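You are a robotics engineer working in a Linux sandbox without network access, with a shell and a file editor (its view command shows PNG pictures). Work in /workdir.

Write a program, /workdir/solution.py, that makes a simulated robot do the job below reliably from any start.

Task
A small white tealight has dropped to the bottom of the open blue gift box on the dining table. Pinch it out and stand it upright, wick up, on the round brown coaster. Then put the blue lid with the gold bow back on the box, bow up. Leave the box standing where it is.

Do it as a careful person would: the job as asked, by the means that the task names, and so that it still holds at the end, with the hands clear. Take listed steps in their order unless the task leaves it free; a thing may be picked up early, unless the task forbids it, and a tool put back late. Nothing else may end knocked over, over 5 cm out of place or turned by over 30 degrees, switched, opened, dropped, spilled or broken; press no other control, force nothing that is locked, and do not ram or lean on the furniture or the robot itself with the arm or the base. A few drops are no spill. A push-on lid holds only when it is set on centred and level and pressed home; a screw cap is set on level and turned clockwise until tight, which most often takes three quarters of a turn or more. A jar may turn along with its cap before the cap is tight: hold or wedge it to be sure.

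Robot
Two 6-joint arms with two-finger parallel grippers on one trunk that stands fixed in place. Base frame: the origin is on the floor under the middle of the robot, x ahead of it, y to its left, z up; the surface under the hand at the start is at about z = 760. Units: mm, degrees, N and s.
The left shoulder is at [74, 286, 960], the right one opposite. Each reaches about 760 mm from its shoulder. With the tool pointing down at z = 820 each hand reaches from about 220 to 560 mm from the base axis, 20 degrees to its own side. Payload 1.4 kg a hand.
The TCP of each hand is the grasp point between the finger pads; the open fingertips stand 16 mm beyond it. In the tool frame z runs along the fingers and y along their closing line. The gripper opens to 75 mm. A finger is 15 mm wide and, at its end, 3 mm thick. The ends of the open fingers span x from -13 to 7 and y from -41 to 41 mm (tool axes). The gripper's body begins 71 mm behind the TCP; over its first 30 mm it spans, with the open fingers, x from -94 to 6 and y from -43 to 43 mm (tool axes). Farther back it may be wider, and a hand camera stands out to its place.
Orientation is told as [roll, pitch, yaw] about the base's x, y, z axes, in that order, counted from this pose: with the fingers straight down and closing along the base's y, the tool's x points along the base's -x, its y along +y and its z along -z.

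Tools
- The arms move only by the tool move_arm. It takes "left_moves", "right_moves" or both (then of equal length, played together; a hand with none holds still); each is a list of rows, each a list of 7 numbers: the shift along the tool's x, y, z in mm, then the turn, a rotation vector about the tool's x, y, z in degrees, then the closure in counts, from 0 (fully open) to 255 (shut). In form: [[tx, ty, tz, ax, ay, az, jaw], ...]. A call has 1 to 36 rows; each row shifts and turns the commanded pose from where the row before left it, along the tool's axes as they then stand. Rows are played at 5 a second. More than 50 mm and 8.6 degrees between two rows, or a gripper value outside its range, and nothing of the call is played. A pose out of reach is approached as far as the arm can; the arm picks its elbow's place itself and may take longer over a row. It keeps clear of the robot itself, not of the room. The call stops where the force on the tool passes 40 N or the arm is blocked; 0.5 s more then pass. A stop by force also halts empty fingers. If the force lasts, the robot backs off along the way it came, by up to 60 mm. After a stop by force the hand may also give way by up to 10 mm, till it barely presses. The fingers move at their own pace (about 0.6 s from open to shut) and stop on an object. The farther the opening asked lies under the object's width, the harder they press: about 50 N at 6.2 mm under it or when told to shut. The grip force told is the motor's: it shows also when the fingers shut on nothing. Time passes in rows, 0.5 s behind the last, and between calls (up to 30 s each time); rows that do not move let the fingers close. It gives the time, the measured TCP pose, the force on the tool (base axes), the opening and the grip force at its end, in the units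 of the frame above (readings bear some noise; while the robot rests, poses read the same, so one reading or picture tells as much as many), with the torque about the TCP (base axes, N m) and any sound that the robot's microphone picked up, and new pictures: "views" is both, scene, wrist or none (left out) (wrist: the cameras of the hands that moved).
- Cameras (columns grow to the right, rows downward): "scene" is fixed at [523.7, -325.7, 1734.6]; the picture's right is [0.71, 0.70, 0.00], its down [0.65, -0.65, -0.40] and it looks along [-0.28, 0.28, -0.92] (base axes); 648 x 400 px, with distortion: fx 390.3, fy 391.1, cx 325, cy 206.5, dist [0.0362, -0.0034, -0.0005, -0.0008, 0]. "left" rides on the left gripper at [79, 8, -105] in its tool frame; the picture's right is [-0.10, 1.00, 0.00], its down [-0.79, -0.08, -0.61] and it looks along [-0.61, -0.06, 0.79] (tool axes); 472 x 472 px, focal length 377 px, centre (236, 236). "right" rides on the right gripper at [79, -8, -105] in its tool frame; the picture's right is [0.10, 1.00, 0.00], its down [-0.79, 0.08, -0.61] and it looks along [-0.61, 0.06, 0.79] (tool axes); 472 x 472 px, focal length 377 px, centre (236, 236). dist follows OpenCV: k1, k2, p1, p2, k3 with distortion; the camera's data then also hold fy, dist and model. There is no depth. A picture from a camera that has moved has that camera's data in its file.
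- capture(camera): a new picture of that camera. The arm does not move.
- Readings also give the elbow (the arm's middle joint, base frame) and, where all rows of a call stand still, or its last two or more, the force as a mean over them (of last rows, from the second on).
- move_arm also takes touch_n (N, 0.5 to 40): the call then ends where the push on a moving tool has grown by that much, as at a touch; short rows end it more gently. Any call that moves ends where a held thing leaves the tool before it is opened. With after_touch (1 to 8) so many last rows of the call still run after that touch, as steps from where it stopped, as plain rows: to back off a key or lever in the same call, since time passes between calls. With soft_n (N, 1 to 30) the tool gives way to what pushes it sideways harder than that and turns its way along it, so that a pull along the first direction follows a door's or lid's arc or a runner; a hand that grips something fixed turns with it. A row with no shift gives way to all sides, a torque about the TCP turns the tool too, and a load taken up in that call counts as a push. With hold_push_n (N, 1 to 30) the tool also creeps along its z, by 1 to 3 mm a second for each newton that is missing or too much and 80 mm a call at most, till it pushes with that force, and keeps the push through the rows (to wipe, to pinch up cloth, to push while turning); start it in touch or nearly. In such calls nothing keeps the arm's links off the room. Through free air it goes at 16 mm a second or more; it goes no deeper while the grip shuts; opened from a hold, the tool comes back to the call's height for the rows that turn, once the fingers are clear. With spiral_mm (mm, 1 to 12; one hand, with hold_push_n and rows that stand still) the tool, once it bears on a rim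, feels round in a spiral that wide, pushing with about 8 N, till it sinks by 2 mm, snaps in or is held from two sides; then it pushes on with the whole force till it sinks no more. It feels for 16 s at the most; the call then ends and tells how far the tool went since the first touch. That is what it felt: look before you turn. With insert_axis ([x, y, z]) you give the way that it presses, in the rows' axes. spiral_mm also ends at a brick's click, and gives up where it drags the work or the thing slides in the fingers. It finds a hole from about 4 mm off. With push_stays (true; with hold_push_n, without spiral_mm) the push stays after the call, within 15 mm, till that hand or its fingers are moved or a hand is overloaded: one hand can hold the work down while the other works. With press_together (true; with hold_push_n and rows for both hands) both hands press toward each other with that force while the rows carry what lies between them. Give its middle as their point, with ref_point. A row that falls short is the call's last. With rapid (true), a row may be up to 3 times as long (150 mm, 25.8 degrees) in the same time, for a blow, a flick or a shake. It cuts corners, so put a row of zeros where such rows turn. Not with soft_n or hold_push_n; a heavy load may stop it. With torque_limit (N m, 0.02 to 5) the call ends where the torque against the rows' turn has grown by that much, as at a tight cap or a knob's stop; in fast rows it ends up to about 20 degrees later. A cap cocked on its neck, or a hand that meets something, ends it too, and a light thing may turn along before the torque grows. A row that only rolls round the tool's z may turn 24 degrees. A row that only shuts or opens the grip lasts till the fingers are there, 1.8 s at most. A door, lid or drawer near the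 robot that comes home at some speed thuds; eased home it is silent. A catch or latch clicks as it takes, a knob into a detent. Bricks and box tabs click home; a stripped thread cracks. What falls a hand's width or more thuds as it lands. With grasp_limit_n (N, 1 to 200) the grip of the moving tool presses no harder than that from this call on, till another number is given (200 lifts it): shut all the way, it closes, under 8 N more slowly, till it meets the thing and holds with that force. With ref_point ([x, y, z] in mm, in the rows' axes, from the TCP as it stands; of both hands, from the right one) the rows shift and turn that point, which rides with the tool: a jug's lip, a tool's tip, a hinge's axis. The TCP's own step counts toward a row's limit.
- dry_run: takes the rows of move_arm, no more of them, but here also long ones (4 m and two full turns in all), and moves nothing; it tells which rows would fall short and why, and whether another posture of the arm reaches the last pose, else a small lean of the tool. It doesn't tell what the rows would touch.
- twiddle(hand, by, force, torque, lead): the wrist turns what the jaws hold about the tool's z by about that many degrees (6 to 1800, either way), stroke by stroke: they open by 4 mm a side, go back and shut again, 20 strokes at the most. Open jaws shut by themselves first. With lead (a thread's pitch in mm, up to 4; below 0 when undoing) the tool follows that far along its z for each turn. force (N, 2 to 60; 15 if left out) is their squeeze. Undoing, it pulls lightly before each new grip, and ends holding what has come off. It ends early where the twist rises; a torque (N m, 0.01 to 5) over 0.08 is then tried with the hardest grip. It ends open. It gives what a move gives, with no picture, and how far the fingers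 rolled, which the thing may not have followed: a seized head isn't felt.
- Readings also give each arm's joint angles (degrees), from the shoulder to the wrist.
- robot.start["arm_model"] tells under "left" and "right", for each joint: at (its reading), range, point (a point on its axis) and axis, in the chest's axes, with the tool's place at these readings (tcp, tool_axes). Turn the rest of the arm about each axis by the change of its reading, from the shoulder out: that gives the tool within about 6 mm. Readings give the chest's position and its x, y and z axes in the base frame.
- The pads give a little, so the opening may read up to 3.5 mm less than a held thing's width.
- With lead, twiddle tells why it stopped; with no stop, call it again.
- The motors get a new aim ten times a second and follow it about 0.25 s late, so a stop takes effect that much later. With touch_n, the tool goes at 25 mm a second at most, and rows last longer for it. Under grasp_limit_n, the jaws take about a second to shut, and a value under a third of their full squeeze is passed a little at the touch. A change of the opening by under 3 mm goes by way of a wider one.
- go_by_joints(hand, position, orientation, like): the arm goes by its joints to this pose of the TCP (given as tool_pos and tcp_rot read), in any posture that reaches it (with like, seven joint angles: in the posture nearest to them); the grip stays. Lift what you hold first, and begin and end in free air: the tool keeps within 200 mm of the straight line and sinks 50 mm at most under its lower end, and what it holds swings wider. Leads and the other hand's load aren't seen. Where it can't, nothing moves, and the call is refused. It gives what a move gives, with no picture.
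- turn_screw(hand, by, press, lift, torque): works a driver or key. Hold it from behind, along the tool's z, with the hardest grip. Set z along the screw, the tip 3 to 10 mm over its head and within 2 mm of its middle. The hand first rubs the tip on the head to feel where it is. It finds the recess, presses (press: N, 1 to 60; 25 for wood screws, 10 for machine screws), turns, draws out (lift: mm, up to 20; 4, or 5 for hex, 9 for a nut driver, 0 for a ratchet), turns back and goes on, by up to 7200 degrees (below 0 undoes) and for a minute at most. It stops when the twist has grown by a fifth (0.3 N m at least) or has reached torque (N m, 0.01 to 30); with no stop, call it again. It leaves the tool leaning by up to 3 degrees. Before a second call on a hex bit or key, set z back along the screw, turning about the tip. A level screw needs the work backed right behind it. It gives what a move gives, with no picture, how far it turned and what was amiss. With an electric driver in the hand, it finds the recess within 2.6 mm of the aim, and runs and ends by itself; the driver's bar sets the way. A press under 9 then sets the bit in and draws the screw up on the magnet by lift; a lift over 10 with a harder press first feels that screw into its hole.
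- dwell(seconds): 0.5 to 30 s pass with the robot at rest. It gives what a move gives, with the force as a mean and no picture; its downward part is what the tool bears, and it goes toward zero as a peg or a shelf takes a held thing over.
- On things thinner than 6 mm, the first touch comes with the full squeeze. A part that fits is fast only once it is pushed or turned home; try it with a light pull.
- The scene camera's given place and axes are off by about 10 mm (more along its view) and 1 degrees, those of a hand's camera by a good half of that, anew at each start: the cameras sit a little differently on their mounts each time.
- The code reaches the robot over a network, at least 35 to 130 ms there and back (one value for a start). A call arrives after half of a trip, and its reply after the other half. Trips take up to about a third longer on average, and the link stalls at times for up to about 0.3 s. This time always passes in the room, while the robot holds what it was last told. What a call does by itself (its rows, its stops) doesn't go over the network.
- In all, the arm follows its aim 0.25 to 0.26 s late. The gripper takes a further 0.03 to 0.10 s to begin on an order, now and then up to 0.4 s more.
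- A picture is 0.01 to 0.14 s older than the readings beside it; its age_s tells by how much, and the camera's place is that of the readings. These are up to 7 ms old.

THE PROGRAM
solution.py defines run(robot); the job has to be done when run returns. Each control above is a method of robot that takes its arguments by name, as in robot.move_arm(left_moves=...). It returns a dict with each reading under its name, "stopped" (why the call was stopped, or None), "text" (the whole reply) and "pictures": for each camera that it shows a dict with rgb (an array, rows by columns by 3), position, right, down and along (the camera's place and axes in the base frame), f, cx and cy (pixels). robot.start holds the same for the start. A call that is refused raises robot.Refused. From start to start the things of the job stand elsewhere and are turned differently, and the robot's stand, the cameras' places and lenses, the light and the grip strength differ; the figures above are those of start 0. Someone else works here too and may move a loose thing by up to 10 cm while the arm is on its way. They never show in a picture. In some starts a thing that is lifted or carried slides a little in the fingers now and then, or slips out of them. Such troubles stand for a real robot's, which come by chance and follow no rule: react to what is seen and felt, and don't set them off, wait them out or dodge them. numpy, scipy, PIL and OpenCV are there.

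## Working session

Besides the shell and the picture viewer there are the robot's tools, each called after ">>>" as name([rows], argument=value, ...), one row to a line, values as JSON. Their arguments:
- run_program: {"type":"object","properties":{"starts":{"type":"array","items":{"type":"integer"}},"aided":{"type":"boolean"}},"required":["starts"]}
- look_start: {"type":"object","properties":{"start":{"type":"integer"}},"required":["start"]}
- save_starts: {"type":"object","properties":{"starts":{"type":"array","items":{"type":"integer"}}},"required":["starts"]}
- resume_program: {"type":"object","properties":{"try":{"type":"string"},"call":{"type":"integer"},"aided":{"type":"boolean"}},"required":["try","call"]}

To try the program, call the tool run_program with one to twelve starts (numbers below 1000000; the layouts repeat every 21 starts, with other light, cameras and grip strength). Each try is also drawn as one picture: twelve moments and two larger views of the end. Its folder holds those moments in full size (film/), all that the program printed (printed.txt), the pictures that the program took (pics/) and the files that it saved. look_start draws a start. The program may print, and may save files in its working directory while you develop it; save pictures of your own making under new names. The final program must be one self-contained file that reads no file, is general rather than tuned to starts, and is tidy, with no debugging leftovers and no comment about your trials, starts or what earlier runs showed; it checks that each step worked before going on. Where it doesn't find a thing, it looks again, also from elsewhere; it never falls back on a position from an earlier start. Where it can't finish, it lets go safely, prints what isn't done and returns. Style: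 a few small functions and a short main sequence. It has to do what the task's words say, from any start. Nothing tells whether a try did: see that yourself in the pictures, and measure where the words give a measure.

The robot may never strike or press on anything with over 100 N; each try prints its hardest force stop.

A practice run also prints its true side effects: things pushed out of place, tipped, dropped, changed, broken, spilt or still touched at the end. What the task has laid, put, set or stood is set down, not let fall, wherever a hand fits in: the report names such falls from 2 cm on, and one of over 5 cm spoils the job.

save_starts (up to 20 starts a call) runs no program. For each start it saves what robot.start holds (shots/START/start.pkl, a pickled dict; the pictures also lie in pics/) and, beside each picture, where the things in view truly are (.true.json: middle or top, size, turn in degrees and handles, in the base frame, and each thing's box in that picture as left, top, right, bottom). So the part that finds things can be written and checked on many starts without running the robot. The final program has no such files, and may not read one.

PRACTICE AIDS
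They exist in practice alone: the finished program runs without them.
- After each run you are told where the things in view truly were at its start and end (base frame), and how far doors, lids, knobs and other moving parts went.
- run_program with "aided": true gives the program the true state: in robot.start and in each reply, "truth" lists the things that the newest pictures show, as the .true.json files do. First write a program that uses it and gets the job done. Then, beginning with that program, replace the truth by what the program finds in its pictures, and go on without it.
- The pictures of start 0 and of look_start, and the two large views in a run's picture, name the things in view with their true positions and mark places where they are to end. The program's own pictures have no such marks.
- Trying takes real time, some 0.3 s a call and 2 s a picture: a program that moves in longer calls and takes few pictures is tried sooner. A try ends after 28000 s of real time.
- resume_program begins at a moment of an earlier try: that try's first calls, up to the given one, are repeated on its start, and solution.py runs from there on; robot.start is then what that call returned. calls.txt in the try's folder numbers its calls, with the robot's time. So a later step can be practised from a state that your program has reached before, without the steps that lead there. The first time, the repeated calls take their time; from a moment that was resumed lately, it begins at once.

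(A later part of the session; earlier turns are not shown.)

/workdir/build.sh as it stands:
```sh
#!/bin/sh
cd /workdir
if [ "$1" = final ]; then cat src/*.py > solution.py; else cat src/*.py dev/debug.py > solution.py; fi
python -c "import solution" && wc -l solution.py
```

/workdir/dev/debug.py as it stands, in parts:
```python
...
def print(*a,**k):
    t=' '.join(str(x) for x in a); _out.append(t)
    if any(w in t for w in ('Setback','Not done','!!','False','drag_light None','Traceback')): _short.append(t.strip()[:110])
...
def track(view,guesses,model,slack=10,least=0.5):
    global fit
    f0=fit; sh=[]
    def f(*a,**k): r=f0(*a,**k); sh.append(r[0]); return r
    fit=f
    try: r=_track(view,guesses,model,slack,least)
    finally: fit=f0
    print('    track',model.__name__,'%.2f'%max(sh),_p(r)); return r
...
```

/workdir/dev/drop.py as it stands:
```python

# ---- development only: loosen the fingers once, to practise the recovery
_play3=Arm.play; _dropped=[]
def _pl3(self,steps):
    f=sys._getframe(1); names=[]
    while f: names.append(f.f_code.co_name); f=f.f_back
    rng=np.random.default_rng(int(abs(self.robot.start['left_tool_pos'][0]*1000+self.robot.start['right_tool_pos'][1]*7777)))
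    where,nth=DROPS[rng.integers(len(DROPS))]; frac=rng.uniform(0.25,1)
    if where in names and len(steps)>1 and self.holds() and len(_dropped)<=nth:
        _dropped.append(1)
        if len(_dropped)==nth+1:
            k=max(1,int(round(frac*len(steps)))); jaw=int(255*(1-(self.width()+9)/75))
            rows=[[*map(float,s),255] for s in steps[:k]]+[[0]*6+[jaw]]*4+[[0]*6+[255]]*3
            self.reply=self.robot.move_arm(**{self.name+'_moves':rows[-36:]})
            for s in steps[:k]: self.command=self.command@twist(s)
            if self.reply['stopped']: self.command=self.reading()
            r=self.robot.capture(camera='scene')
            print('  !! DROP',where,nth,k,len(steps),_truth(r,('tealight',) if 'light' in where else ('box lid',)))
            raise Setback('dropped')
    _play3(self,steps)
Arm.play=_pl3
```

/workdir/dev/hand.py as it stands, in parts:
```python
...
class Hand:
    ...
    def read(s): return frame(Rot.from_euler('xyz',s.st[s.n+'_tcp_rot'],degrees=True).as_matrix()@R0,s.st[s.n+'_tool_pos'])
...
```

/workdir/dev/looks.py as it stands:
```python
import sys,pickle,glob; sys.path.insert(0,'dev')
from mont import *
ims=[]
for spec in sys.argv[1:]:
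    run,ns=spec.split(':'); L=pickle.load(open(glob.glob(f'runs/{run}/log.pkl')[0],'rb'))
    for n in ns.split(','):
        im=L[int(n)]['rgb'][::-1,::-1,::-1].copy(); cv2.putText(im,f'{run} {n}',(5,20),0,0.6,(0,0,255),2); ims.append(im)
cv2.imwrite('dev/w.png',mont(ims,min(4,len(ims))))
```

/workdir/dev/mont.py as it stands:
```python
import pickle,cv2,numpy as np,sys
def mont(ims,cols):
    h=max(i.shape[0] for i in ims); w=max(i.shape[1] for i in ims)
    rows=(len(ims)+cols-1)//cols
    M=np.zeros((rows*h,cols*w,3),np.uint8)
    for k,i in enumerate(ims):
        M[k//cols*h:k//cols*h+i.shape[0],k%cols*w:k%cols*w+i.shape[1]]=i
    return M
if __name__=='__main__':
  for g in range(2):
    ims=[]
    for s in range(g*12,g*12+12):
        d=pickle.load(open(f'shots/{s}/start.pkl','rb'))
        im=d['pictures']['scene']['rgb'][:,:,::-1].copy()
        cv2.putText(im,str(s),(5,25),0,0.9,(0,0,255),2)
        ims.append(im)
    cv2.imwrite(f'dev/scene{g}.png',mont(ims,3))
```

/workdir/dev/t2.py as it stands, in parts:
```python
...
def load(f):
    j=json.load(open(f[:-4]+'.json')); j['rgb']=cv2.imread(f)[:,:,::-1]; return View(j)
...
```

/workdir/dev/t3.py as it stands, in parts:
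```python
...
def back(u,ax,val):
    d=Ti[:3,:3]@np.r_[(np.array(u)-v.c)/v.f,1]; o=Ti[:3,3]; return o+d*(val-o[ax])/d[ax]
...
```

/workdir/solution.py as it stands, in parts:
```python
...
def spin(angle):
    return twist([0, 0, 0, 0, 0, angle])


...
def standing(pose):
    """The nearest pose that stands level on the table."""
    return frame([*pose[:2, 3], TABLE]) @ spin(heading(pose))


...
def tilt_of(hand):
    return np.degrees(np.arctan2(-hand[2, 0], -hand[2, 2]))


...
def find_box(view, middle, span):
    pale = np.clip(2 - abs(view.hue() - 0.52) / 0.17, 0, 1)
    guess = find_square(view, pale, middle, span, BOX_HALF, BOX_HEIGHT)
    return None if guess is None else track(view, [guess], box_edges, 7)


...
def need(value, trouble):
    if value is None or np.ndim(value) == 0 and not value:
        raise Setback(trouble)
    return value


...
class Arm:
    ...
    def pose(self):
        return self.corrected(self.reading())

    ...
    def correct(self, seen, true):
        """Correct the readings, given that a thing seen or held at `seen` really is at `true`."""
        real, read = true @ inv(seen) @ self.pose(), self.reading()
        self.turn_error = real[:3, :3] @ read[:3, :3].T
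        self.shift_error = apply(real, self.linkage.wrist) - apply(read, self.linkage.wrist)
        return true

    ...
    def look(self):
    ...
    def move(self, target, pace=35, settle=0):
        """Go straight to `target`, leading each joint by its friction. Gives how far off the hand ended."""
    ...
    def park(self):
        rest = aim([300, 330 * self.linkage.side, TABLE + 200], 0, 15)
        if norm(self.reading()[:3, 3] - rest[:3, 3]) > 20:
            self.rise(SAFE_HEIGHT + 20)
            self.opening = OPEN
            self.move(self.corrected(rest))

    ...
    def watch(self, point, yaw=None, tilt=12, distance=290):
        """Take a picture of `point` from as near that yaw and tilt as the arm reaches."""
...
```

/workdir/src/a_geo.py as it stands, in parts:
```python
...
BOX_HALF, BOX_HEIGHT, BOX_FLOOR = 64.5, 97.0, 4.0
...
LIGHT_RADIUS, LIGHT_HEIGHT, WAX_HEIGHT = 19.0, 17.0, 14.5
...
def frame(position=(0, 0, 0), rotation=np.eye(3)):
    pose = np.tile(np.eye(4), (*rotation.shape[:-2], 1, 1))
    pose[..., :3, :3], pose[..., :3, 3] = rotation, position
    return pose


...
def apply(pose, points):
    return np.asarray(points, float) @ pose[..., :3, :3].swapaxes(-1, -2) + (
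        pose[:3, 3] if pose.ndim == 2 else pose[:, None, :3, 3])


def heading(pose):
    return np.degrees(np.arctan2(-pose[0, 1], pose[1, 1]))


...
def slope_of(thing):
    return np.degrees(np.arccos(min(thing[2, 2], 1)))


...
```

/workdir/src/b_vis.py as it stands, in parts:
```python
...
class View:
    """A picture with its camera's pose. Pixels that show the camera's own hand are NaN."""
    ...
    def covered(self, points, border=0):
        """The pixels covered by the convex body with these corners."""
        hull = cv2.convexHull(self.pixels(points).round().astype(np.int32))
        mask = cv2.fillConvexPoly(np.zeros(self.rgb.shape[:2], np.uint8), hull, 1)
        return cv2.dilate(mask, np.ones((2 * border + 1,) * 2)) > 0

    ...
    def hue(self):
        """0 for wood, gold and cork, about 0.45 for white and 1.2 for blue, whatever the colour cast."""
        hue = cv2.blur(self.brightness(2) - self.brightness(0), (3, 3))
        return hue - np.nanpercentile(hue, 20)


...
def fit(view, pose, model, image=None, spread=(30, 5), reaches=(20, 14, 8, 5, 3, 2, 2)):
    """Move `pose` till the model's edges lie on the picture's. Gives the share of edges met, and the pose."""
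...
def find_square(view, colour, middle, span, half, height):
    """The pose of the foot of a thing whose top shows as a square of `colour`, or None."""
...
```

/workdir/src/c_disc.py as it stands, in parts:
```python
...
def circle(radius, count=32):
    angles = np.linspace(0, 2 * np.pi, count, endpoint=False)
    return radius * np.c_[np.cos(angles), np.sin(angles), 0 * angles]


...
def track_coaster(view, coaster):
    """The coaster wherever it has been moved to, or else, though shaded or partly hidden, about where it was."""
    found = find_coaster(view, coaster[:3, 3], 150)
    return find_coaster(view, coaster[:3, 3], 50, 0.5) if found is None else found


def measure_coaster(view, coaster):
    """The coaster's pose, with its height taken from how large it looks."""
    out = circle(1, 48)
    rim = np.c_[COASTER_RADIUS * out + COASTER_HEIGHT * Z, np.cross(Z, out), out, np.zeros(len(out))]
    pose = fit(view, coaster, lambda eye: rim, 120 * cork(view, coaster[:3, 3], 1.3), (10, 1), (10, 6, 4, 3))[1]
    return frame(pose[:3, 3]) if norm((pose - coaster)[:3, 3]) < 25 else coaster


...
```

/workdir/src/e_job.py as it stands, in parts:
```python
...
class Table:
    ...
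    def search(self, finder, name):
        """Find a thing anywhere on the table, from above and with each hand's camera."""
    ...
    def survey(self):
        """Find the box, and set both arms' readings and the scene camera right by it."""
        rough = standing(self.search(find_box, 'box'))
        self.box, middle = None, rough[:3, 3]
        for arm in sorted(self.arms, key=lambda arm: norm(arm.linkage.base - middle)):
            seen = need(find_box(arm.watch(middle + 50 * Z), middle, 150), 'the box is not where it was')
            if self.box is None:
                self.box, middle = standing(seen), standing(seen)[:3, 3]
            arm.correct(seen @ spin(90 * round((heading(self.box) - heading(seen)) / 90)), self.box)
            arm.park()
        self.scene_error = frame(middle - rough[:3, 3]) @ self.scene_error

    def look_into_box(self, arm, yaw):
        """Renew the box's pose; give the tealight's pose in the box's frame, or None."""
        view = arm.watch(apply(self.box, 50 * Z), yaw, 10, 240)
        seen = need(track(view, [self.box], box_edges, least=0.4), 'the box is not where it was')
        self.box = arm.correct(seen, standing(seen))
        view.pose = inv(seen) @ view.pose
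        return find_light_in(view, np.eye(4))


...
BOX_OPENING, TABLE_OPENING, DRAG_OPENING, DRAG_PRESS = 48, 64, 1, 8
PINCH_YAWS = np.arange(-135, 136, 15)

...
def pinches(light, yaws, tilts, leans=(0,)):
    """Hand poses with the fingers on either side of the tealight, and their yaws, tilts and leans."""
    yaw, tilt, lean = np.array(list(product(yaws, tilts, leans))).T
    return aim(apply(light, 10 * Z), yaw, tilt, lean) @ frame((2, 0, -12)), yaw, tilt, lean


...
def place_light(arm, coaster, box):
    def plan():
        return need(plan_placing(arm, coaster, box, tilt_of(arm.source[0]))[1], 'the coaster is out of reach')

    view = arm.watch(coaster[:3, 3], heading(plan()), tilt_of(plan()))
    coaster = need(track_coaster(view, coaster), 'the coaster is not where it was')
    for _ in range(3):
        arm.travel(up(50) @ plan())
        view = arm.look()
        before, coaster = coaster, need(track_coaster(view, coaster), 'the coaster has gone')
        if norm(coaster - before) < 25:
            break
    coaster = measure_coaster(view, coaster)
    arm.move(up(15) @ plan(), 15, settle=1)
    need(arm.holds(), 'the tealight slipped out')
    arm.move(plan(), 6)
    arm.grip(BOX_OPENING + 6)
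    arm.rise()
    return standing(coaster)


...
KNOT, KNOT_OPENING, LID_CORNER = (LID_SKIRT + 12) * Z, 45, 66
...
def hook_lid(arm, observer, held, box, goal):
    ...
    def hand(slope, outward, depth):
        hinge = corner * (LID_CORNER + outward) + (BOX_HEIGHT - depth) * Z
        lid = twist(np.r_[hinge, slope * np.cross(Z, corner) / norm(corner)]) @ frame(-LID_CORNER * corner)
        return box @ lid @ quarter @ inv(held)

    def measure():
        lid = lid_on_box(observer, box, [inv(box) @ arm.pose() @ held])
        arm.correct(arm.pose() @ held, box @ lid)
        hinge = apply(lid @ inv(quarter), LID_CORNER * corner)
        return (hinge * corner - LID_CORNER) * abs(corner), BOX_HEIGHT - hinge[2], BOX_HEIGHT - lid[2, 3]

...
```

```bash
cd /workdir; f(){ sed -e 's/light \[[^|]*|//; s/| aster.*//' | cut -c1-200; }; grep -A60 "DROP" runs/028_start87/dbg.txt | f; echo; for s in 84 89; do grep -A26 "DROP" runs/028_start$s/dbg.txt | f | tail -14; echo; done
```

```text
  !! DROP hook_lid 2 3 4 x lid [514.0, -112.0, 870.0] y0.0 t12
  move r hook_lid<seat_lid<shut_box t=124 [ 505.8 -114.5  906.5] y9 t47 m138 miss [-0.5 -2.5  0.7] w 14.8
Setback: dropped
  move l park<retreat<clear t=127 [277.1 325.3 955.3] y5 t11 m49 miss [ 1.3 -1.1  0.3] w 75.1
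  grip r 0 -> 14.8
  move r retreat<clear<attempt t=132 [456.  128.6 945.8] y29 t40 m11 miss [-0.8 -1.5 -4. ] w 14.8
  move r retreat<clear<attempt t=135 [456.  128.6 805.8] y29 t40 m49 miss [30.4 26.8 85.3] w 14.8
Setback: the right arm fell short
  grip r 0 -> 14.8
  move r retreat<clear<attempt t=138 [456.  128.6 945.8] y29 t40 m11 miss [ 0.1 -0.7 -1.8] w 14.8
  !! right stopped in row 12 (right hand): the held thing left the tool; the commanded pose is now the measured one []
  move r retreat<clear<attempt t=142 [456.  128.6 805.8] y29 t40 m49 miss [ 43.6  46.3 104.2] w 0.0
Setback: the right arm stopped: stopped in row 12 (right hand): the held thing left the tool; the commanded pose is now the measured one
  move r park<retreat<clear t=146 [ 292.9 -331.7  961.2] y0 t16 m59 miss [ 3.6 -3.7  9.6] w 75.1
    track lid_edges 0.97 [481.8 134.1 867.9] y20.4 s17.5
    track box_edges 0.02 None
  move l watch<search<survey t=149 [ 249.4  323.7 1012.5] y7 t-0 m15 miss [ 0.3 -3.  -1.8] w 75.1
  look 28 l watch<search<survey mount 0.97  x lid [492.0, 146.0, 876.0] y17.0 t19 | t box [456.0, 124.0, 808.0] y-68.0 t0 
    track box_edges 0.13 None
  move l park<search<survey t=151 [277.1 325.3 955.3] y5 t11 m49 miss [ 1.6 -0.8  1.6] w 75.1
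  move r watch<search<survey t=152 [ 232.9 -321.6 1008.7] y-7 t4 m13 miss [ 4.9 -4.8 10.4] w 75.1
  look 29 r watch<search<survey mount 1.00  x lid [492.0, 146.0, 876.0] y17.0 t19 | t box [456.0, 124.0, 808.0] y-68.0 t0 
    track box_edges 0.13 None
  move r park<search<survey t=153 [ 292.9 -331.7  961.2] y0 t16 m59 miss [ 1.2 -5.4  9.1] w 75.1
  move l watch<search<survey t=155 [ 260.8  132.6 1012.5] y-40 t-0 m13 miss [-5.9 -2.1  0.5] w 75.1
  look 30 l watch<search<survey mount 0.97  x lid [492.0, 146.0, 876.0] y17.0 t19 | t box [456.0, 124.0, 808.0] y-68.0 t0 
    track box_edges 0.61 [425.4 113.1 753.6] y24.1 s2.0
  move l park<search<survey t=157 [277.1 325.3 955.3] y5 t11 m49 miss [-0.8 -0.8 -2.5] w 75.1
  move l watch<survey<locate_lid t=159 [376.7 138.  970.1] y-27 t12 m51 miss [-2.  -4.   0.4] w 75.1
  look 31 l watch<survey<locate_lid mount 0.97  x lid [492.0, 146.0, 876.0] y17.0 t19 | t box [456.0, 124.0, 808.0] y-68.0 t0 
Setback: the box is not where it was
  move l park<retreat<clear t=161 [277.1 325.3 955.3] y5 t11 m49 miss [-1.2 -3.6  0.2] w 75.1
    track lid_edges 0.97 [481.9 134.  868.2] y20.4 s17.5
Traceback (most recent call last):
  File "solution.py", line 1121, in run
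    try: _run(_Spy(robot))
         ~~~~^^^^^^^^^^^^^
  File "solution.py", line 1052, in run
    elif not attempt(table, shut_box):
             ~~~~~~~^^^^^^^^^^^^^^^^^
  File "solution.py", line 1041, in attempt
    step(table)
    ~~~~^^^^^^^
  File "solution.py", line 1018, in shut_box
    lid = locate_lid(table)
  File "solution.py", line 884, in locate_lid
    if norm((lid - table.box)[:2, 3]) > 110:
             ~~~~^~~~~~~~~~~
TypeError: unsupported operand type(s) for -: 'float' and 'NoneType'


    track box_edges 0.93 [ 462.  -138.2  762.3] y3.3 s2.2
    correct r [-0.   0.   2.3 -2.2  0.3 -0. ] => [-13.1 -20.7  -1.1] [ 1.7 -1.4 -0.3]
  move r park<survey<locate_lid t=144 [ 291.2 -345.7  959. ] y-0 t16 m52 miss [-2.8  1.2  1.3] w 74.9
  move l watch<survey<locate_lid t=148 [403.5 -74.4 955.1] y-47 t24 m32 miss [-0.7 -1.4  3.2] w 74.9
  look 25 l watch<survey<locate_lid mount 1.00  x lid [340.0, 166.0, 786.0] y116.0 t0 | t box [470.0, -119.0, 808.0] y-85.0 t0 
    track box_edges 0.90 [ 468.4 -128.8  761.1] y3.0 s0.5
    correct l [ 7.   9.   1.1 -0.5  0.2 -0.2] => [  1.  -12.3  -5.6] [ 1.   1.5 -1.8]
  move l park<survey<locate_lid t=151 [296.4 320.7 954.5] y-2 t13 m54 miss [ 0.4  0.2 -1.5] w 74.9
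  move r watch<locate_lid<shut_box t=154 [303.1  94.  940.2] y58 t20 m32 miss [-1.  -1.3  1.5] w 74.9
  look 26 r watch<locate_lid<shut_box mount 0.98  x lid [340.0, 166.0, 786.0] y116.0 t0 | t box [470.0, -119.0, 808.0] y-85.0 t0
    track lid_edges 1.00 [338.3 146.6 760. ] y114.1 s1.0
    correct r [-0.   0.  -0.  -0.9  0.2 -0. ] => [ -7.3 -19.5  -0.2] [ 1.5 -0.5 -0.3]
    plan_lid ('right', 45, '[ 462.  -138.2  830.5] y3.3 s0.0')
  move r watch<take_lid<shut_box t=157 [347.3 102.7 901.5] y114 t20 m23 miss [-1.5  0.5  1.6] w 74.9

    track box_edges 0.80 [407.5   8.6 758.2] y1.1 s1.9
    correct l [-0.  -0.  -1.8  1.5 -1.3 -0. ] => [-3.7  4.4 -5.3] [1.4 1.3 0.8]
  move l park<survey<locate_lid t=141 [292.4 338.7 954.8] y1 t14 m51 miss [-3.7  1.5  1.6] w 74.7
  move r watch<survey<locate_lid t=143 [366.2 -28.1 969.2] y42 t12 m29 miss [-1.6  3.1  2.9] w 74.5
  look 25 r watch<survey<locate_lid mount 1.00  x lid [351.0, 324.0, 786.0] y-120.0 t0 | t box [415.0, 5.0, 808.0] y-92.0 t0 
    track box_edges 0.97 [403.8  -5.7 762.7] y-2.0 s0.8
    correct r [ -3.9 -14.2   2.7  -0.5   0.6  -3.1] => [-17.5   8.1  -2. ] [-0.3 -3.1  2.3]
  move r park<survey<locate_lid t=146 [ 291.7 -322.5  958.3] y2 t18 m37 miss [ 2.9 -0.1  1.5] w 74.5
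  move l watch<locate_lid<shut_box t=147 [294.3 318.9 949.6] y5 t12 m49 miss [-1.2  0.3 -0.3] w 74.7
  look 26 l watch<locate_lid<shut_box mount 1.00  x lid [351.0, 324.0, 786.0] y-120.0 t0 | t box [415.0, 5.0, 808.0] y-92.0 t0 
    track lid_edges 1.00 [345.1 342.  756.2] y62.9 s1.9
    correct l [-0.   0.  -3.8  0.8 -1.7 -0. ] => [-3.4 16.2 -0.9] [-0.4  1.3  0.8]
    plan_lid ('left', 25, '[407.5   8.6 830.5] y1.1 s0.0')
  move l watch<take_lid<shut_box t=150 [324.9 302.3 902.1] y63 t20 m77 miss [ 2.2 -1.1  3.1] w 74.7
```

```bash
cd /workdir; grep -B14 "Setback: the box is not" runs/028_start83/dbg.txt | cut -c1-220; echo; grep -A22 "pinch_light True" runs/028_start90/dbg.txt | cut -c1-220; grep -B12 "slipped out" runs/028_start90/dbg.txt | cut -c1-220
```

```text
  move l park<retreat<clear t=1 [300. 330. 960.] y-0 t15 m60 miss [ 1.  -1.9  1.6] w 75.1
  move r park<retreat<clear t=4 [ 300. -330.  960.] y-0 t15 m61 miss [ 2.1 -2.3  1.3] w 75.1
    track box_edges 0.87 [555.9 238.  775.1] y1.2 s2.1
  move l watch<survey<stand_light t=6 [502.5 244.7 970.1] y-7 t12 m23 miss [0.2 0.2 7.5] w 75.1
  look 0 l watch<survey<stand_light mount 1.00 light [570.0, 237.0, 772.0] y-90.0 t0 | x lid [554.0, 503.0, 786.0] y23.0 t0 | t box [570.0, 237.0, 808.0] y-90.0 t0 | aster [530.0, 4.0, 763.0] y-5.0 t0
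    track box_edges 0.97 [555.  240.5 754.1] y-1.5 s4.1
    correct l [-0.   0.  -5.9  0.8  4.   0. ] => [-27.1   6.4   1.8] [-0.9 -4.  -0. ]
  move l park<survey<stand_light t=9 [284.7 333.6 962.2] y-0 t19 m42 miss [4.  1.1 0. ] w 75.1
  move r watch<survey<stand_light t=12 [472.5 150.4 926.9] y48 t40 m13 miss [ 1.2 -1.5 -1.4] w 75.1
  look 1 r watch<survey<stand_light mount 1.00 light [570.0, 237.0, 772.0] y-90.0 t0 | x lid [554.0, 503.0, 786.0] y23.0 t0 | t box [570.0, 237.0, 808.0] y-90.0 t0 | aster [530.0, 4.0, 763.0] y-5.0 t0
    track box_edges 0.42 None
Setback: the box is not where it was

    pinch_light True
  move r watch<place_light<stand_light t=32 [ 467.3 -351.4  902.4] y-10 t25 m97 miss [-0.7 -1.6 -1. ] w 36.2
  look 4 r watch<place_light<stand_light mount 0.98 light [484.0, -347.0, 889.0] y-101.0 t1 | x lid [404.0, 117.0, 786.0] y60.0 t0 | t box [520.0, -143.0, 808.0] y-90.0 t0 | aster [561.0, -358.0, 763.0] y25.0 t0
    find_coaster [ 546. -362.  760.] y-0.0 s0.0
  move r travel<place_light<stand_light t=33 [ 539.2 -360.8  910. ] y-10 t25 m53 miss [-1.6  0.2  0.3] w 36.2
  move r travel<place_light<stand_light t=35 [ 539.2 -360.8  837. ] y-10 t25 m77 miss [0.  0.4 0.6] w 36.2
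  look 5 r place_light<stand_light<attempt mount 0.98 light [557.0, -354.0, 825.0] y-101.0 t2 | x lid [404.0, 117.0, 786.0] y60.0 t0 | t box [520.0, -143.0, 808.0] y-90.0 t0 | aster [561.0, -358.0, 763.0] y25.0 t0
    find_coaster [ 534.8 -364.5  760. ] y-0.0 s0.0
    measure_coaster [ 533.6 -363.9  759.4] y-0.0 s0.0
  move r place_light<stand_light<attempt t=37 [ 526.7 -362.7  801.4] y-10 t25 m97 miss [ 0.2 -1.4 -0.2] w 36.2
  move r place_light<stand_light<attempt t=38 [ 526.7 -362.7  786.4] y-10 t25 m100 miss [-0.4 -0.5  0.9] w 36.2
  grip r 54 -> 54.3
  move r watch<light_stands<stand_light t=42 [ 510.7 -360.8  900. ] y-8 t12 m28 miss [0.8 1.  4.8] w 75.1
  look 6 r watch<light_stands<stand_light mount 0.98 light [544.0, -356.0, 774.0] y-101.0 t0 | x lid [404.0, 117.0, 786.0] y60.0 t0 | t box [520.0, -143.0, 808.0] y-90.0 t0 | aster [561.0, -358.0, 763.0] y25.0 t0
    find_coaster [ 545.2 -363.   760. ] y-0.0 s0.0
    find_light [ 530.7 -360.8  766. ] y-0.0 s0.0
    shows_wick True
  move r park<retreat<clear t=45 [ 287.3 -337.9  960.5] y0 t18 m49 miss [-0.8 -0.8  2.8] w 75.1
    track lid_edges 0.99 [395.1 109.7 741.6] y60.1 s2.3
    track box_edges 0.87 [ 510.8 -152.8  767.8] y1.0 s0.7
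  move r watch<survey<locate_lid t=50 [ 458.6 -169.8  969.3] y18 t12 m14 miss [ 0.2 -1.4  2.7] w 75.1
  look 7 r watch<survey<locate_lid mount 0.98 light [544.0, -356.0, 774.0] y-101.0 t0 | x lid [404.0, 117.0, 786.0] y60.0 t0 | t box [520.0, -143.0, 808.0] y-90.0 t0 | aster [561.0, -358.0, 763.0] y25.0 t0
    track box_edges 0.97 [ 506.9 -154.3  758. ] y1.0 s0.4
    track lid_edges 1.00 [401.8  87.5 759.7] y51.5 s0.2
    correct r [ 0.   0.  -0.3 -0.1 -0.2  0. ] => [-17.6 -21.1   0.6] [ 2.9 -1.6 -0. ]
  move r travel<take_lid<shut_box t=127 [397.4  82.  910. ] y51 t30 m41 miss [-0.   1.5 -1.3] w 74.8
  move r travel<take_lid<shut_box t=128 [397.4  82.  843. ] y51 t30 m63 miss [0.3 1.5 2.7] w 74.8
  look 23 r take_lid<shut_box<attempt mount 0.98 light [544.0, -356.0, 774.0] y-101.0 t0 | x lid [408.0, 108.0, 786.0] y51.0 t0 | t box [519.0, -141.0, 808.0] y-91.0 t0
    track lid_edges 0.85 [403.1  87.9 758.5] y51.1 s0.2
    correct r [ 0.   0.  -1.5 -0.2 -0.2  0. ] => [-16.6 -20.9   2.3] [ 2.9 -1.3 -0. ]
  move r take_lid<shut_box<attempt t=131 [398.7  82.3 808. ] y51 t30 m71 miss [-0.1  0.2 -0.5] w 44.8
  look 24 r take_lid<shut_box<attempt mount 0.98 light [544.0, -356.0, 774.0] y-101.0 t0 | x lid [408.0, 108.0, 786.0] y51.0 t0 | t box [519.0, -141.0, 808.0] y-91.0 t0
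    track lid_edges 0.63 [404.8  87.1 759.5] y51.0 s0.1
  grip r 0 -> 15.9
    push_lid no
Setback: the lid slipped out
```

```bash
cd /workdir; python dev/looks.py 028_start83:1 028_start90:4,5,24; grep -A12 "slipped out" runs/028_start90/dbg.txt | cut -c1-220; grep -n "grip r" runs/028_start90/dbg.txt; sed -n '/Setback: the box is not/,+14p' runs/028_start83/dbg.txt | cut -c1-150
```

```text
Setback: the lid slipped out
  move r park<retreat<clear t=139 [ 287.4 -342.3  962.5] y-0 t16 m53 miss [6.1 0.1 7.3] w 75.1
    track lid_edges 0.99 [393.9  93.9 743.1] y48.0 s2.3
    track box_edges 0.87 [ 503.4 -152.8  768. ] y-0.3 s1.0
  move r watch<survey<locate_lid t=143 [ 451.3 -170.1  969.3] y18 t12 m23 miss [2.2 0.8 1.3] w 75.1
  look 25 r watch<survey<locate_lid mount 0.98 light [544.0, -356.0, 774.0] y-101.0 t0 | x lid [409.0, 104.0, 786.0] y48.0 t0 | t box [519.0, -141.0, 808.0] y-91.0 t0 | aster [561.0, -358.0, 763.0] y25.0 t0
    track box_edges 1.00 [ 502.9 -154.   760.6] y-0.2 s1.8
    correct r [0.  0.  0.6 0.7 1.6 0. ] => [-27.3 -16.    0.5] [ 2.1 -2.9  0. ]
  move r park<survey<locate_lid t=145 [ 281.5 -339.7  960.9] y0 t18 m44 miss [ 4.2 -2.5  3. ] w 75.1
  move l watch<survey<locate_lid t=149 [435.2 -84.6 948.3] y-46 t28 m11 miss [0.1 1.1 2.2] w 75.1
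  look 26 l watch<survey<locate_lid mount 1.00 light [544.0, -356.0, 774.0] y-101.0 t0 | x lid [409.0, 104.0, 786.0] y48.0 t0 | t box [519.0, -141.0, 808.0] y-91.0 t0 | aster [561.0, -358.0, 763.0] y25.0 t0
    track box_edges 0.97 [ 503.7 -152.5  760.3] y-0.2 s0.1
    correct l [ 0.8  1.4  0.3  0.  -0.1  0. ] => [-28.5 -20.1   1.9] [-0.7 -3.2  0.3]
29:  grip r 0 -> 36.5
41:  grip r 54 -> 54.3
77:  grip r 0 -> 16.5
109:  grip r 0 -> 17.0
112:  grip r 45 -> 44.8
143:  grip r 0 -> 15.9
176:  grip r 0 -> 16.2
219:  grip r 45 -> 45.4
Setback: the box is not where it was
  move r park<retreat<clear t=16 [ 300. -330.  960.] y-0 t15 m61 miss [3.1 0.1 2.8] w 75.1
    track box_edges 0.84 [556.  237.9 777.1] y1.2 s1.9
  move l watch<survey<stand_light t=19 [491.5 246.  965.9] y-7 t16 m23 miss [-1.   1.5  4.4] w 75.1
  look 2 l watch<survey<stand_light mount 1.00 light [570.0, 237.0, 772.0] y-90.0 t0 | x lid [554.0, 503.0, 786.0] y23.0 t0 | t box [570.0, 237.0, 808
    track box_edges 0.97 [555.8 240.5 759.9] y-1.5 s0.1
    correct l [ 0.   0.  -0.1 -0.1 -0.1  0. ] => [-26.6   6.    2. ] [-0.9 -3.9 -0. ]
  move l park<survey<stand_light t=21 [285.  333.4 962.4] y-0 t19 m42 miss [-0.2  2.8 -0.4] w 75.1
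  move r watch<survey<stand_light t=25 [473.2 150.5 926.9] y47 t40 m13 miss [ 1.  -1.2  2.5] w 75.1
  look 3 r watch<survey<stand_light mount 1.00 light [570.0, 237.0, 772.0] y-90.0 t0 | x lid [554.0, 503.0, 786.0] y23.0 t0 | t box [570.0, 237.0, 808
    track box_edges 0.85 [571.2 249.2 773.5] y3.0 s2.7
    correct r [15.2  9.1 13.5  0.1 -2.7  4.5] => [-12.    3.   -6.4] [-0.1  2.7 -4.5]
  move r park<survey<stand_light t=29 [ 279.8 -326.9  953.8] y-5 t12 m51 miss [0.9 1.4 1.1] w 75.1
    find_coaster [521.5   4.5 760. ] y-0.0 s0.0
  move l watch<look_into_box<locate_light t=32 [516.2 241.6 924.2] y-2 t18 m31 miss [2.3 1.7 5.5] w 75.1
```

View /workdir/dev/w.png

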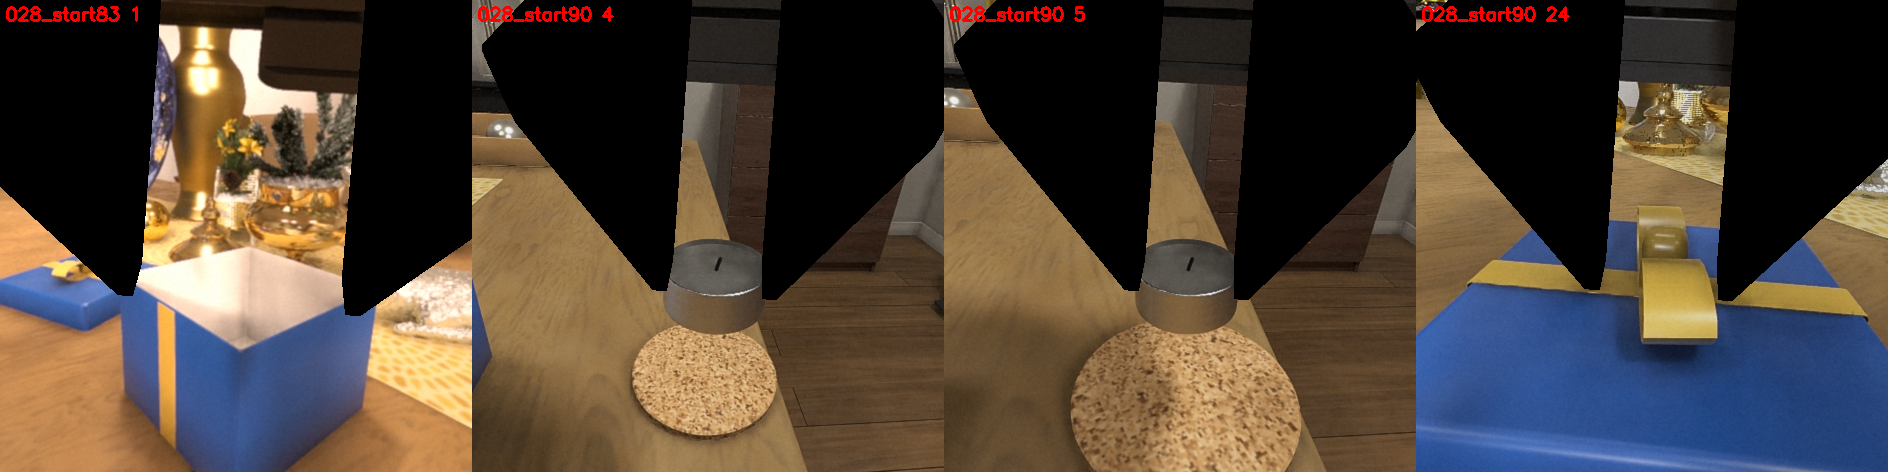

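```bash
cd /workdir; cat > dev/lib.py <<'E'
import sys,pickle,glob,re
src=''.join(open(f'/workdir/src/{n}.py').read() for n in ('a_geo','b_vis','c_disc','d_arm','e_job')); exec(src)
np.set_printoptions(precision=1,suppress=True,linewidth=200)
def mkview(e):
    v=View.__new__(View); v.pose=e['pose'].copy(); v.focal=e['focal']; v.centre=e['centre']; v.distortion=np.zeros(5)
    v.rgb=e['rgb'].astype(np.float32); v.rgb[e['mask']]=np.nan; return v
def tr(l,n):
    m=re.search(n+r' \[(.*?)\] y(\S+) t(\d+)',l); return np.array([float(x) for x in m[1].split(',')]) if m else None
def looks(prefixes,who):
    for pre in prefixes:
        for d in sorted(glob.glob(f'/workdir/runs/{pre}_*')):
            try: L=open(d+'/dbg.txt').read().split('\n')
            except OSError: continue
            idx=[(i,int(l.split()[1])) for i,l in enumerate(L) if l.startswith('  look') and l.split()[3].startswith(who)]
            if idx:
                LOG=pickle.load(open(d+'/log.pkl','rb'))
                for i,n in idx: yield d.split('/')[-1],n,LOG[n],L,i
E
cat > dev/c4.py <<'E'
exec(open('dev/lib.py').read())
out=[]
for name,n,e,L,i in looks(['011','014','015','021','022','023','028'],'place_light<stand_light'):
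    lt,ct=tr(L[i],'light'),tr(L[i],'aster')
    if lt is None or ct is None or lt[2]<790: continue
    prev=[re.search(r'find_coaster \[(.*?)\]',l) for l in L[:i]]; prev=[m for m in prev if m][-1]
    c0=frame([float(x) for x in prev[1].split()])
    mid=apply(e['tool'],(-2,0,12)); row=[]
    for mask in (0,1):
        v=mkview(e)
        if mask: v.rgb[v.covered(mid+np.vstack([circle(LIGHT_RADIUS+3)+h*Z for h in (-13,10)]))]=np.nan
        c=track_coaster(v,c0)
        if c is None: row+= [np.nan]*4; continue
        m=measure_coaster(v,c)
        row+=[*((c[:2,3]-mid[:2])-(ct-lt)[:2]),*((m[:2,3]-mid[:2])-(ct-lt)[:2])]
    row+=[*((c0[:2,3]-mid[:2])-(ct-lt)[:2])]
    out.append(row)
    if not np.abs(row).max()<9: print(name,n,np.array(row))
out=np.array(out); print(len(out)); print(np.nanmean(out,0)); print(np.nanstd(out,0)); print(np.nanmax(abs(out),0), np.isnan(out).sum(0))
E
python dev/c4.py
```

```text
014_start51 11 [-9.1  1.  -0.4  1.6 -7.1  2.  -0.5  1.6 -6.6  6. ]
015_start57 10 [ 5.8 -7.3  3.1 -3.6  5.  -6.6  3.1 -3.6  1.1 -9.1]
021_start12 5 [-11.3  -1.8  -4.2  -0.7  -8.8  -1.8  -4.2  -0.7  -8.8  -6.8]
021_start15 11 [  6.1  -7.2   2.6  -2.6   5.8  -5.4   2.5  -2.6   4.1 -12.2]
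022_start15 5 [  6.9  -7.9   3.5  -3.1   6.9  -7.9   3.5  -3.1   6.6 -11.6]
023_start64 23 [-6.4  1.3  2.9  0.  -9.3  0.4  2.9  0.  -5.1 -3.7]
028_start86 5 [ 0.9 -7.4  0.4 -5.4  2.6 -9.4  0.4 -5.4  0.1 -5.2]
028_start90 5 [-15.3   1.1 -16.5   1.7  -5.2   0.6  -5.4  -0.4  -4.1   3.6]
67
[-2.6 -1.2  0.6 -0.8 -0.6 -1.5  0.7 -0.9 -1.1 -2.4]
[4.6 2.8 2.6 1.8 3.9 3.  1.7 1.8 4.  4.2]
[15.3  7.9 16.5  5.4  9.3  9.4  5.4  5.4  8.8 12.2] [0 0 0 0 0 0 0 0 0 0]
```

```bash
cd /workdir; cat > dev/b4.py <<'E'
exec(open('dev/lib.py').read())
for name,n,e,L,i in looks(['028'],'watch<survey'):
    if name!='028_start83' or n>3: continue
    v=mkview(e); mid=np.array([555,240.5,760])
    pale = np.clip(2 - abs(v.hue() - 0.52) / 0.17, 0, 1)
    g=find_square(v,pale,mid,150,BOX_HALF,BOX_HEIGHT); print(n,g[:3,3],heading(g))
    for gs,sl in (([g],7),([g],15),([frame(mid)],20),([g,frame(mid)],12)):
        r=track(v,gs,box_edges,sl,0); print('  ',sl,r[:3,3],heading(r),slope_of(r),fit(v,r,box_edges)[0])
    if n==1: cv2.imwrite('dev/w.png',np.nan_to_num(pale)[::-1,::-1]*255)
E
python dev/b4.py
```

```text
0 [555.  235.5 760. ] -0.0
   7 [555.  240.5 754.1] -1.5042376261169665 4.0621234730731155 0.9538461538461539
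   15 [555.  240.5 754.1] -1.505821729396698 4.066637209159544 0.9538461538461539
   20 [555.  240.5 754.1] -1.5067857032263088 4.069008595968905 0.9538461538461539
   12 [555.  240.5 754.1] -1.5047982350389573 4.064192969183242 0.9538461538461539
1 [620.  285.5 760. ] 9.0
   7 [578.2 252.  773.2] 6.383530347573138 0.9894741219232318 0.8974358974358975
   15 [570.9 249.7 774.1] 2.966853683224983 2.7644711930659005 0.8974358974358975
   20 [570.9 249.7 774.1] 2.96465709723298 2.765113111159426 0.8974358974358975
   12 [570.9 249.7 774.1] 2.9646570912737626 2.765112975245185 0.8974358974358975
2 [550.  235.5 760. ] -0.0
   7 [555.8 240.5 759.9] -1.5231237806472926 0.09815333398183355 0.9692307692307692
   15 [555.8 240.5 759.9] -1.5231237806472926 0.09815333398183355 0.9692307692307692
   20 [555.8 240.5 759.9] -1.5231236458295996 0.09815317173256269 0.9692307692307692
   12 [555.8 240.5 759.9] -1.5231237806472926 0.09815333398183355 0.9692307692307692
3 [575.  275.5 760. ] 9.0
   7 [571.2 249.2 773.5] 2.9847930575268977 2.749130406027743 0.8461538461538461
   15 [571.2 249.2 773.5] 2.9847930575268977 2.749130406027743 0.8461538461538461
   20 [571.2 249.2 773.5] 2.984786962941554 2.7491275270099744 0.8461538461538461
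   12 [571.2 249.2 773.5] 2.9847930575268977 2.749130406027743 0.8461538461538461[ WARN:0@1.869] global loadsave.cpp:1063 imwrite_ Unsupported depth image for selected encoder is fallbacked to CV_8U.
```

```bash
cd /workdir; python - <<'E'
p='src/e_job.py'; s=open(p).read()
a=s.index("        rough = standing(self.search(find_box, 'box'))"); b=s.index("    def look_into_box(")
s=s[:a]+'''        box = rough = standing(self.search(find_box, 'box'))
        for arm in sorted(self.arms, key=lambda arm: norm(arm.linkage.base - rough[:3, 3])):
            view = arm.watch(apply(box, 50 * Z))
            seen = track(view, [box], box_edges, 20, 0.8)
            seen = need(find_box(view, box[:3, 3], 150) if seen is None else seen, 'the box is not where it was')
            box = standing(seen) if box is rough else box
            arm.correct(seen @ spin(90 * round((heading(box) - heading(seen)) / 90)), box)
            arm.park()
        self.box, self.scene_error = box, frame((box - rough)[:3, 3]) @ self.scene_error

'''+s[b:]
s=s.replace('''    view = arm.watch(coaster[:3, 3], heading(plan()), tilt_of(plan()))
    coaster = need(''','''    def past_light(view):
        cup = np.vstack([circle(LIGHT_RADIUS + 3) + height * Z for height in (-13, 10)])
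        view.rgb[view.covered(apply(arm.pose(), PINCH) + cup)] = np.nan
        return view

    view = past_light(arm.watch(coaster[:3, 3], heading(plan()), tilt_of(plan())))
    coaster = need(''')
s=s.replace('''        view = arm.look()
        before, coaster''','''        view = past_light(arm.look())
        before, coaster''')
s=s.replace("PINCH_YAWS = np.arange(-135, 136, 15)","PINCH, PINCH_YAWS = np.array([-2, 0, 12]), np.arange(-135, 136, 15)")
s=s.replace("@ frame((2, 0, -12))","@ frame(-PINCH)")
s=s.replace('''    measure()
    arm.move(hand(9, 6, -12), 15)
''','''    measure()
    # From here on the lid may cling to the box, so after a setback it is left on the box and not carried back.
    arm.source = goal @ inv(held), KNOT_OPENING
    arm.move(hand(9, 6, -12), 15)
''')
open(p,'w').write(s)
E
./build.sh; (echo "DROPS=[('hook_lid',2),('hook_lid',2),('hook_lid',1)]"; sed -e 's/self.width()+9/self.width()+(9 if rng.random()<0.3 else 25)/' dev/drop.py) >> solution.py; python -c "import solution"
```

```text
1130 solution.py
```

>>> run_program(starts=[87,83,90,91,92,93,94,95], aided=true)

```text
start 87: the program ran to its end; ended at 169 s after 142 calls; force stops 0; side effects: none; picture: runs/029_start87/film.png
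truly, at the start (base frame, mm): tealight middle [520.0, -110.0, 772.0], turned -90.0 degrees; coaster top [589.0, -412.0, 766.0], turned -94.0 degrees; box lid middle [454.0, 143.0, 786.0], turned -23.0 degrees; gift box middle [520.0, -110.0, 808.0], turned -90.0 degrees; napkin ring middle [370.0, -230.0, 774.0], turned -90.0 degrees; coaster middle [589.0, -412.0, 763.0], turned -94.0 degrees
truly, at the end (base frame, mm): tealight middle [592.0, -410.0, 774.0], turned -103.0 degrees; coaster top [589.0, -412.0, 766.0], turned -94.0 degrees; box lid middle [542.0, -103.0, 857.0], turned 0.0 degrees; gift box middle [543.0, -103.0, 808.0], turned -90.0 degrees; napkin ring middle [370.0, -230.0, 774.0], turned -90.0 degrees; coaster middle [589.0, -412.0, 763.0], turned -94.0 degrees; jar lid middle [692.0, 450.0, 816.0], turned -10.0 degrees
!! DROP hook_lid 1 3 4 x lid [504.0, -118.0, 880.0] y0.0 t17; Setback: dropped

start 83: the program ran to its end; ended at 154 s after 126 calls; force stops 0; side effects: none; picture: runs/029_start83/film.png
truly, at the start (base frame, mm): tealight middle [570.0, 237.0, 772.0], turned -90.0 degrees; coaster top [530.0, 4.0, 766.0], turned -5.0 degrees; box lid middle [554.0, 503.0, 786.0], turned 23.0 degrees; gift box middle [570.0, 237.0, 808.0], turned -90.0 degrees; napkin ring middle [420.0, 117.0, 774.0], turned -90.0 degrees; coaster middle [530.0, 4.0, 763.0], turned -5.0 degrees
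truly, at the end (base frame, mm): tealight middle [528.0, 9.0, 774.0], turned -120.0 degrees; coaster top [530.0, 4.0, 766.0], turned -5.0 degrees; box lid middle [568.0, 235.0, 857.0], turned -1.0 degrees; napkin ring middle [420.0, 117.0, 774.0], turned -90.0 degrees; coaster middle [530.0, 4.0, 763.0], turned -5.0 degrees
pinch_light False; !! DROP hook_lid 1 2 4 x lid [548.0, 244.0, 880.0] y0.0 t18; Setback: dropped

start 90: the program ran to its end; ended at 185 s after 144 calls; force stops 0; side effects: none; picture: runs/029_start90/film.png
truly, at the start (base frame, mm): tealight middle [520.0, -143.0, 772.0], turned -90.0 degrees; coaster top [561.0, -358.0, 766.0], turned 25.0 degrees; box lid middle [404.0, 117.0, 786.0], turned 60.0 degrees; gift box middle [520.0, -143.0, 808.0], turned -90.0 degrees; napkin ring middle [370.0, -263.0, 774.0], turned -90.0 degrees; coaster middle [561.0, -358.0, 763.0], turned 25.0 degrees
truly, at the end (base frame, mm): tealight middle [560.0, -358.0, 774.0], turned 169.0 degrees; coaster top [561.0, -358.0, 766.0], turned 25.0 degrees; box lid middle [549.0, -137.0, 857.0], turned 0.0 degrees; gift box middle [550.0, -136.0, 808.0], turned -90.0 degrees; napkin ring middle [370.0, -263.0, 774.0], turned -90.0 degrees; coaster middle [561.0, -358.0, 763.0], turned 25.0 degrees
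Setback: the coaster has gone; !! DROP hook_lid 1 2 4 x lid [506.0, -148.0, 881.0] y0.0 t15; Setback: dropped

start 91: the program ran to its end; ended at 151 s after 123 calls; force stops 0; side effects: none; picture: runs/029_start91/film.png
truly, at the start (base frame, mm): tealight middle [470.0, 151.0, 772.0], turned -90.0 degrees; coaster top [404.0, -117.0, 766.0], turned 112.0 degrees; box lid middle [329.0, 377.0, 786.0], turned 39.0 degrees; gift box middle [470.0, 151.0, 808.0], turned -90.0 degrees; coaster middle [404.0, -117.0, 763.0], turned 112.0 degrees; napkin ring middle [320.0, 31.0, 774.0], turned -90.0 degrees
truly, at the end (base frame, mm): tealight middle [407.0, -119.0, 774.0], turned -140.0 degrees; coaster top [404.0, -117.0, 766.0], turned 112.0 degrees; box lid middle [477.0, 152.0, 857.0], turned 4.0 degrees; coaster middle [404.0, -117.0, 763.0], turned 112.0 degrees; napkin ring middle [320.0, 31.0, 774.0], turned -90.0 degrees; small snowy fir tree middle [735.0, 324.0, 950.0], turned -115.0 degrees
Setback: the lid hangs askew; !! DROP hook_lid 2 2 3 x lid [463.0, 155.0, 880.0] y6.0 t12; Setback: dropped; push_lid YES !!

start 92: the program ran to its end; ended at 157 s after 119 calls; force stops 0; side effects: none; picture: runs/029_start92/film.png
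truly, at the start (base frame, mm): tealight middle [470.0, -133.0, 772.0], turned -90.0 degrees; coaster top [418.0, -371.0, 766.0], turned -49.0 degrees; box lid middle [407.0, 178.0, 786.0], turned 169.0 degrees; gift box middle [470.0, -133.0, 808.0], turned -90.0 degrees; napkin ring middle [320.0, -253.0, 774.0], turned -90.0 degrees; coaster middle [418.0, -371.0, 763.0], turned -49.0 degrees
truly, at the end (base frame, mm): tealight middle [420.0, -375.0, 774.0], turned 164.0 degrees; coaster top [419.0, -371.0, 766.0], turned -49.0 degrees; box lid middle [473.0, -135.0, 857.0], turned 88.0 degrees; gift box middle [473.0, -136.0, 808.0], turned -92.0 degrees; napkin ring middle [320.0, -253.0, 774.0], turned -90.0 degrees; coaster middle [419.0, -371.0, 763.0], turned -49.0 degrees
pinch_light False; drag_light None; !! DROP hook_lid 1 3 4 x lid [463.0, -120.0, 881.0] y89.0 t15; Setback: dropped; push_lid YES !!

start 93: the program ran to its end; ended at 149 s after 131 calls; force stops 0; side effects: none; picture: runs/029_start93/film.png
truly, at the start (base frame, mm): tealight middle [470.0, -57.0, 772.0], turned -90.0 degrees; coaster top [329.0, -302.0, 766.0], turned -96.0 degrees; box lid middle [343.0, 191.0, 786.0], turned -13.0 degrees; gift box middle [470.0, -57.0, 808.0], turned -90.0 degrees; napkin ring middle [320.0, -177.0, 774.0], turned -90.0 degrees; coaster middle [329.0, -302.0, 763.0], turned -96.0 degrees
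truly, at the end (base frame, mm): tealight middle [329.0, -300.0, 774.0], turned 180.0 degrees; coaster top [329.0, -302.0, 766.0], turned -96.0 degrees; box lid middle [474.0, -53.0, 857.0], turned 0.0 degrees; gift box middle [475.0, -53.0, 808.0], turned -90.0 degrees; coaster middle [329.0, -302.0, 763.0], turned -96.0 degrees; napkin ring middle [320.0, -177.0, 774.0], turned -90.0 degrees; jar lid middle [642.0, 450.0, 816.0], turned -10.0 degrees; small snowy fir tree middle [735.0, 324.0, 950.0], turned -115.0 degrees
pinch_light False; drag_light None; !! DROP hook_lid 1 2 4 x lid [449.0, -57.0, 867.0] y-1.0 t13; Setback: dropped

start 94: the program ran to its end; ended at 226 s after 192 calls; force stops 0; side effects: gift box was pushed out of place; picture: runs/029_start94/film.png
truly, at the start (base frame, mm): tealight middle [520.0, 170.0, 772.0], turned -90.0 degrees; coaster top [479.0, 1.0, 766.0], turned 153.0 degrees; box lid middle [441.0, 402.0, 786.0], turned -33.0 degrees; gift box middle [520.0, 170.0, 808.0], turned -90.0 degrees; napkin ring middle [370.0, 50.0, 774.0], turned -90.0 degrees; coaster middle [479.0, 1.0, 763.0], turned 153.0 degrees
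truly, at the end (base frame, mm): tealight middle [481.0, -4.0, 774.0], turned -128.0 degrees; coaster top [479.0, 1.0, 766.0], turned 153.0 degrees; box lid middle [607.0, 147.0, 858.0], turned -25.0 degrees; napkin ring middle [370.0, 50.0, 774.0], turned -90.0 degrees; coaster middle [479.0, 1.0, 763.0], turned 153.0 degrees; jar lid middle [692.0, 450.0, 816.0], turned -10.0 degrees
!! DROP hook_lid 1 3 3 x lid [505.0, 176.0, 881.0] y-7.0 t14; Setback: dropped; !! left None ["left hand out of reach, approached as far as the arm can: row 1 (row 1: the arm can't take that; Setback: the lid is not where it was; Setback: the box does not stand on the table; Setback: the box does not stand on the table; push_lid YES !!

start 95: the program ran to its end; ended at 103 s after 87 calls; force stops 0; side effects: none; picture: runs/029_start95/film.png
truly, at the start (base frame, mm): tealight middle [520.0, -196.0, 772.0], turned -90.0 degrees; coaster top [469.0, -428.0, 766.0], turned 5.0 degrees; box lid middle [436.0, 78.0, 786.0], turned 39.0 degrees; gift box middle [520.0, -196.0, 808.0], turned -90.0 degrees; napkin ring middle [370.0, -316.0, 774.0], turned -90.0 degrees; coaster middle [469.0, -428.0, 763.0], turned 5.0 degrees
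truly, at the end (base frame, mm): tealight middle [473.0, -430.0, 774.0], turned -109.0 degrees; coaster top [469.0, -428.0, 766.0], turned 5.0 degrees; box lid middle [531.0, -189.0, 879.0], turned -3.0 degrees; gift box middle [540.0, -182.0, 808.0], turned -89.0 degrees; napkin ring middle [370.0, -316.0, 774.0], turned -90.0 degrees; coaster middle [469.0, -428.0, 763.0], turned 5.0 degrees; jar lid middle [692.0, 400.0, 816.0], turned -10.0 degrees
!! DROP hook_lid 2 1 4 x lid [510.0, -206.0, 880.0] y-8.0 t15; Setback: dropped; !! right None ["right hand out of reach, approached as far as the arm can: row 1 (row 1: the arm can't take th; Setback: the right arm fell short; Setback: the right arm fell short; Setback: the right arm fell short; Setback: the right arm fell short; Setback: the right arm fell short; Not done: the lid is not on the box.; Setback: the right arm fell short; Setback: the right arm fell short; Setback: the right arm fell short
```

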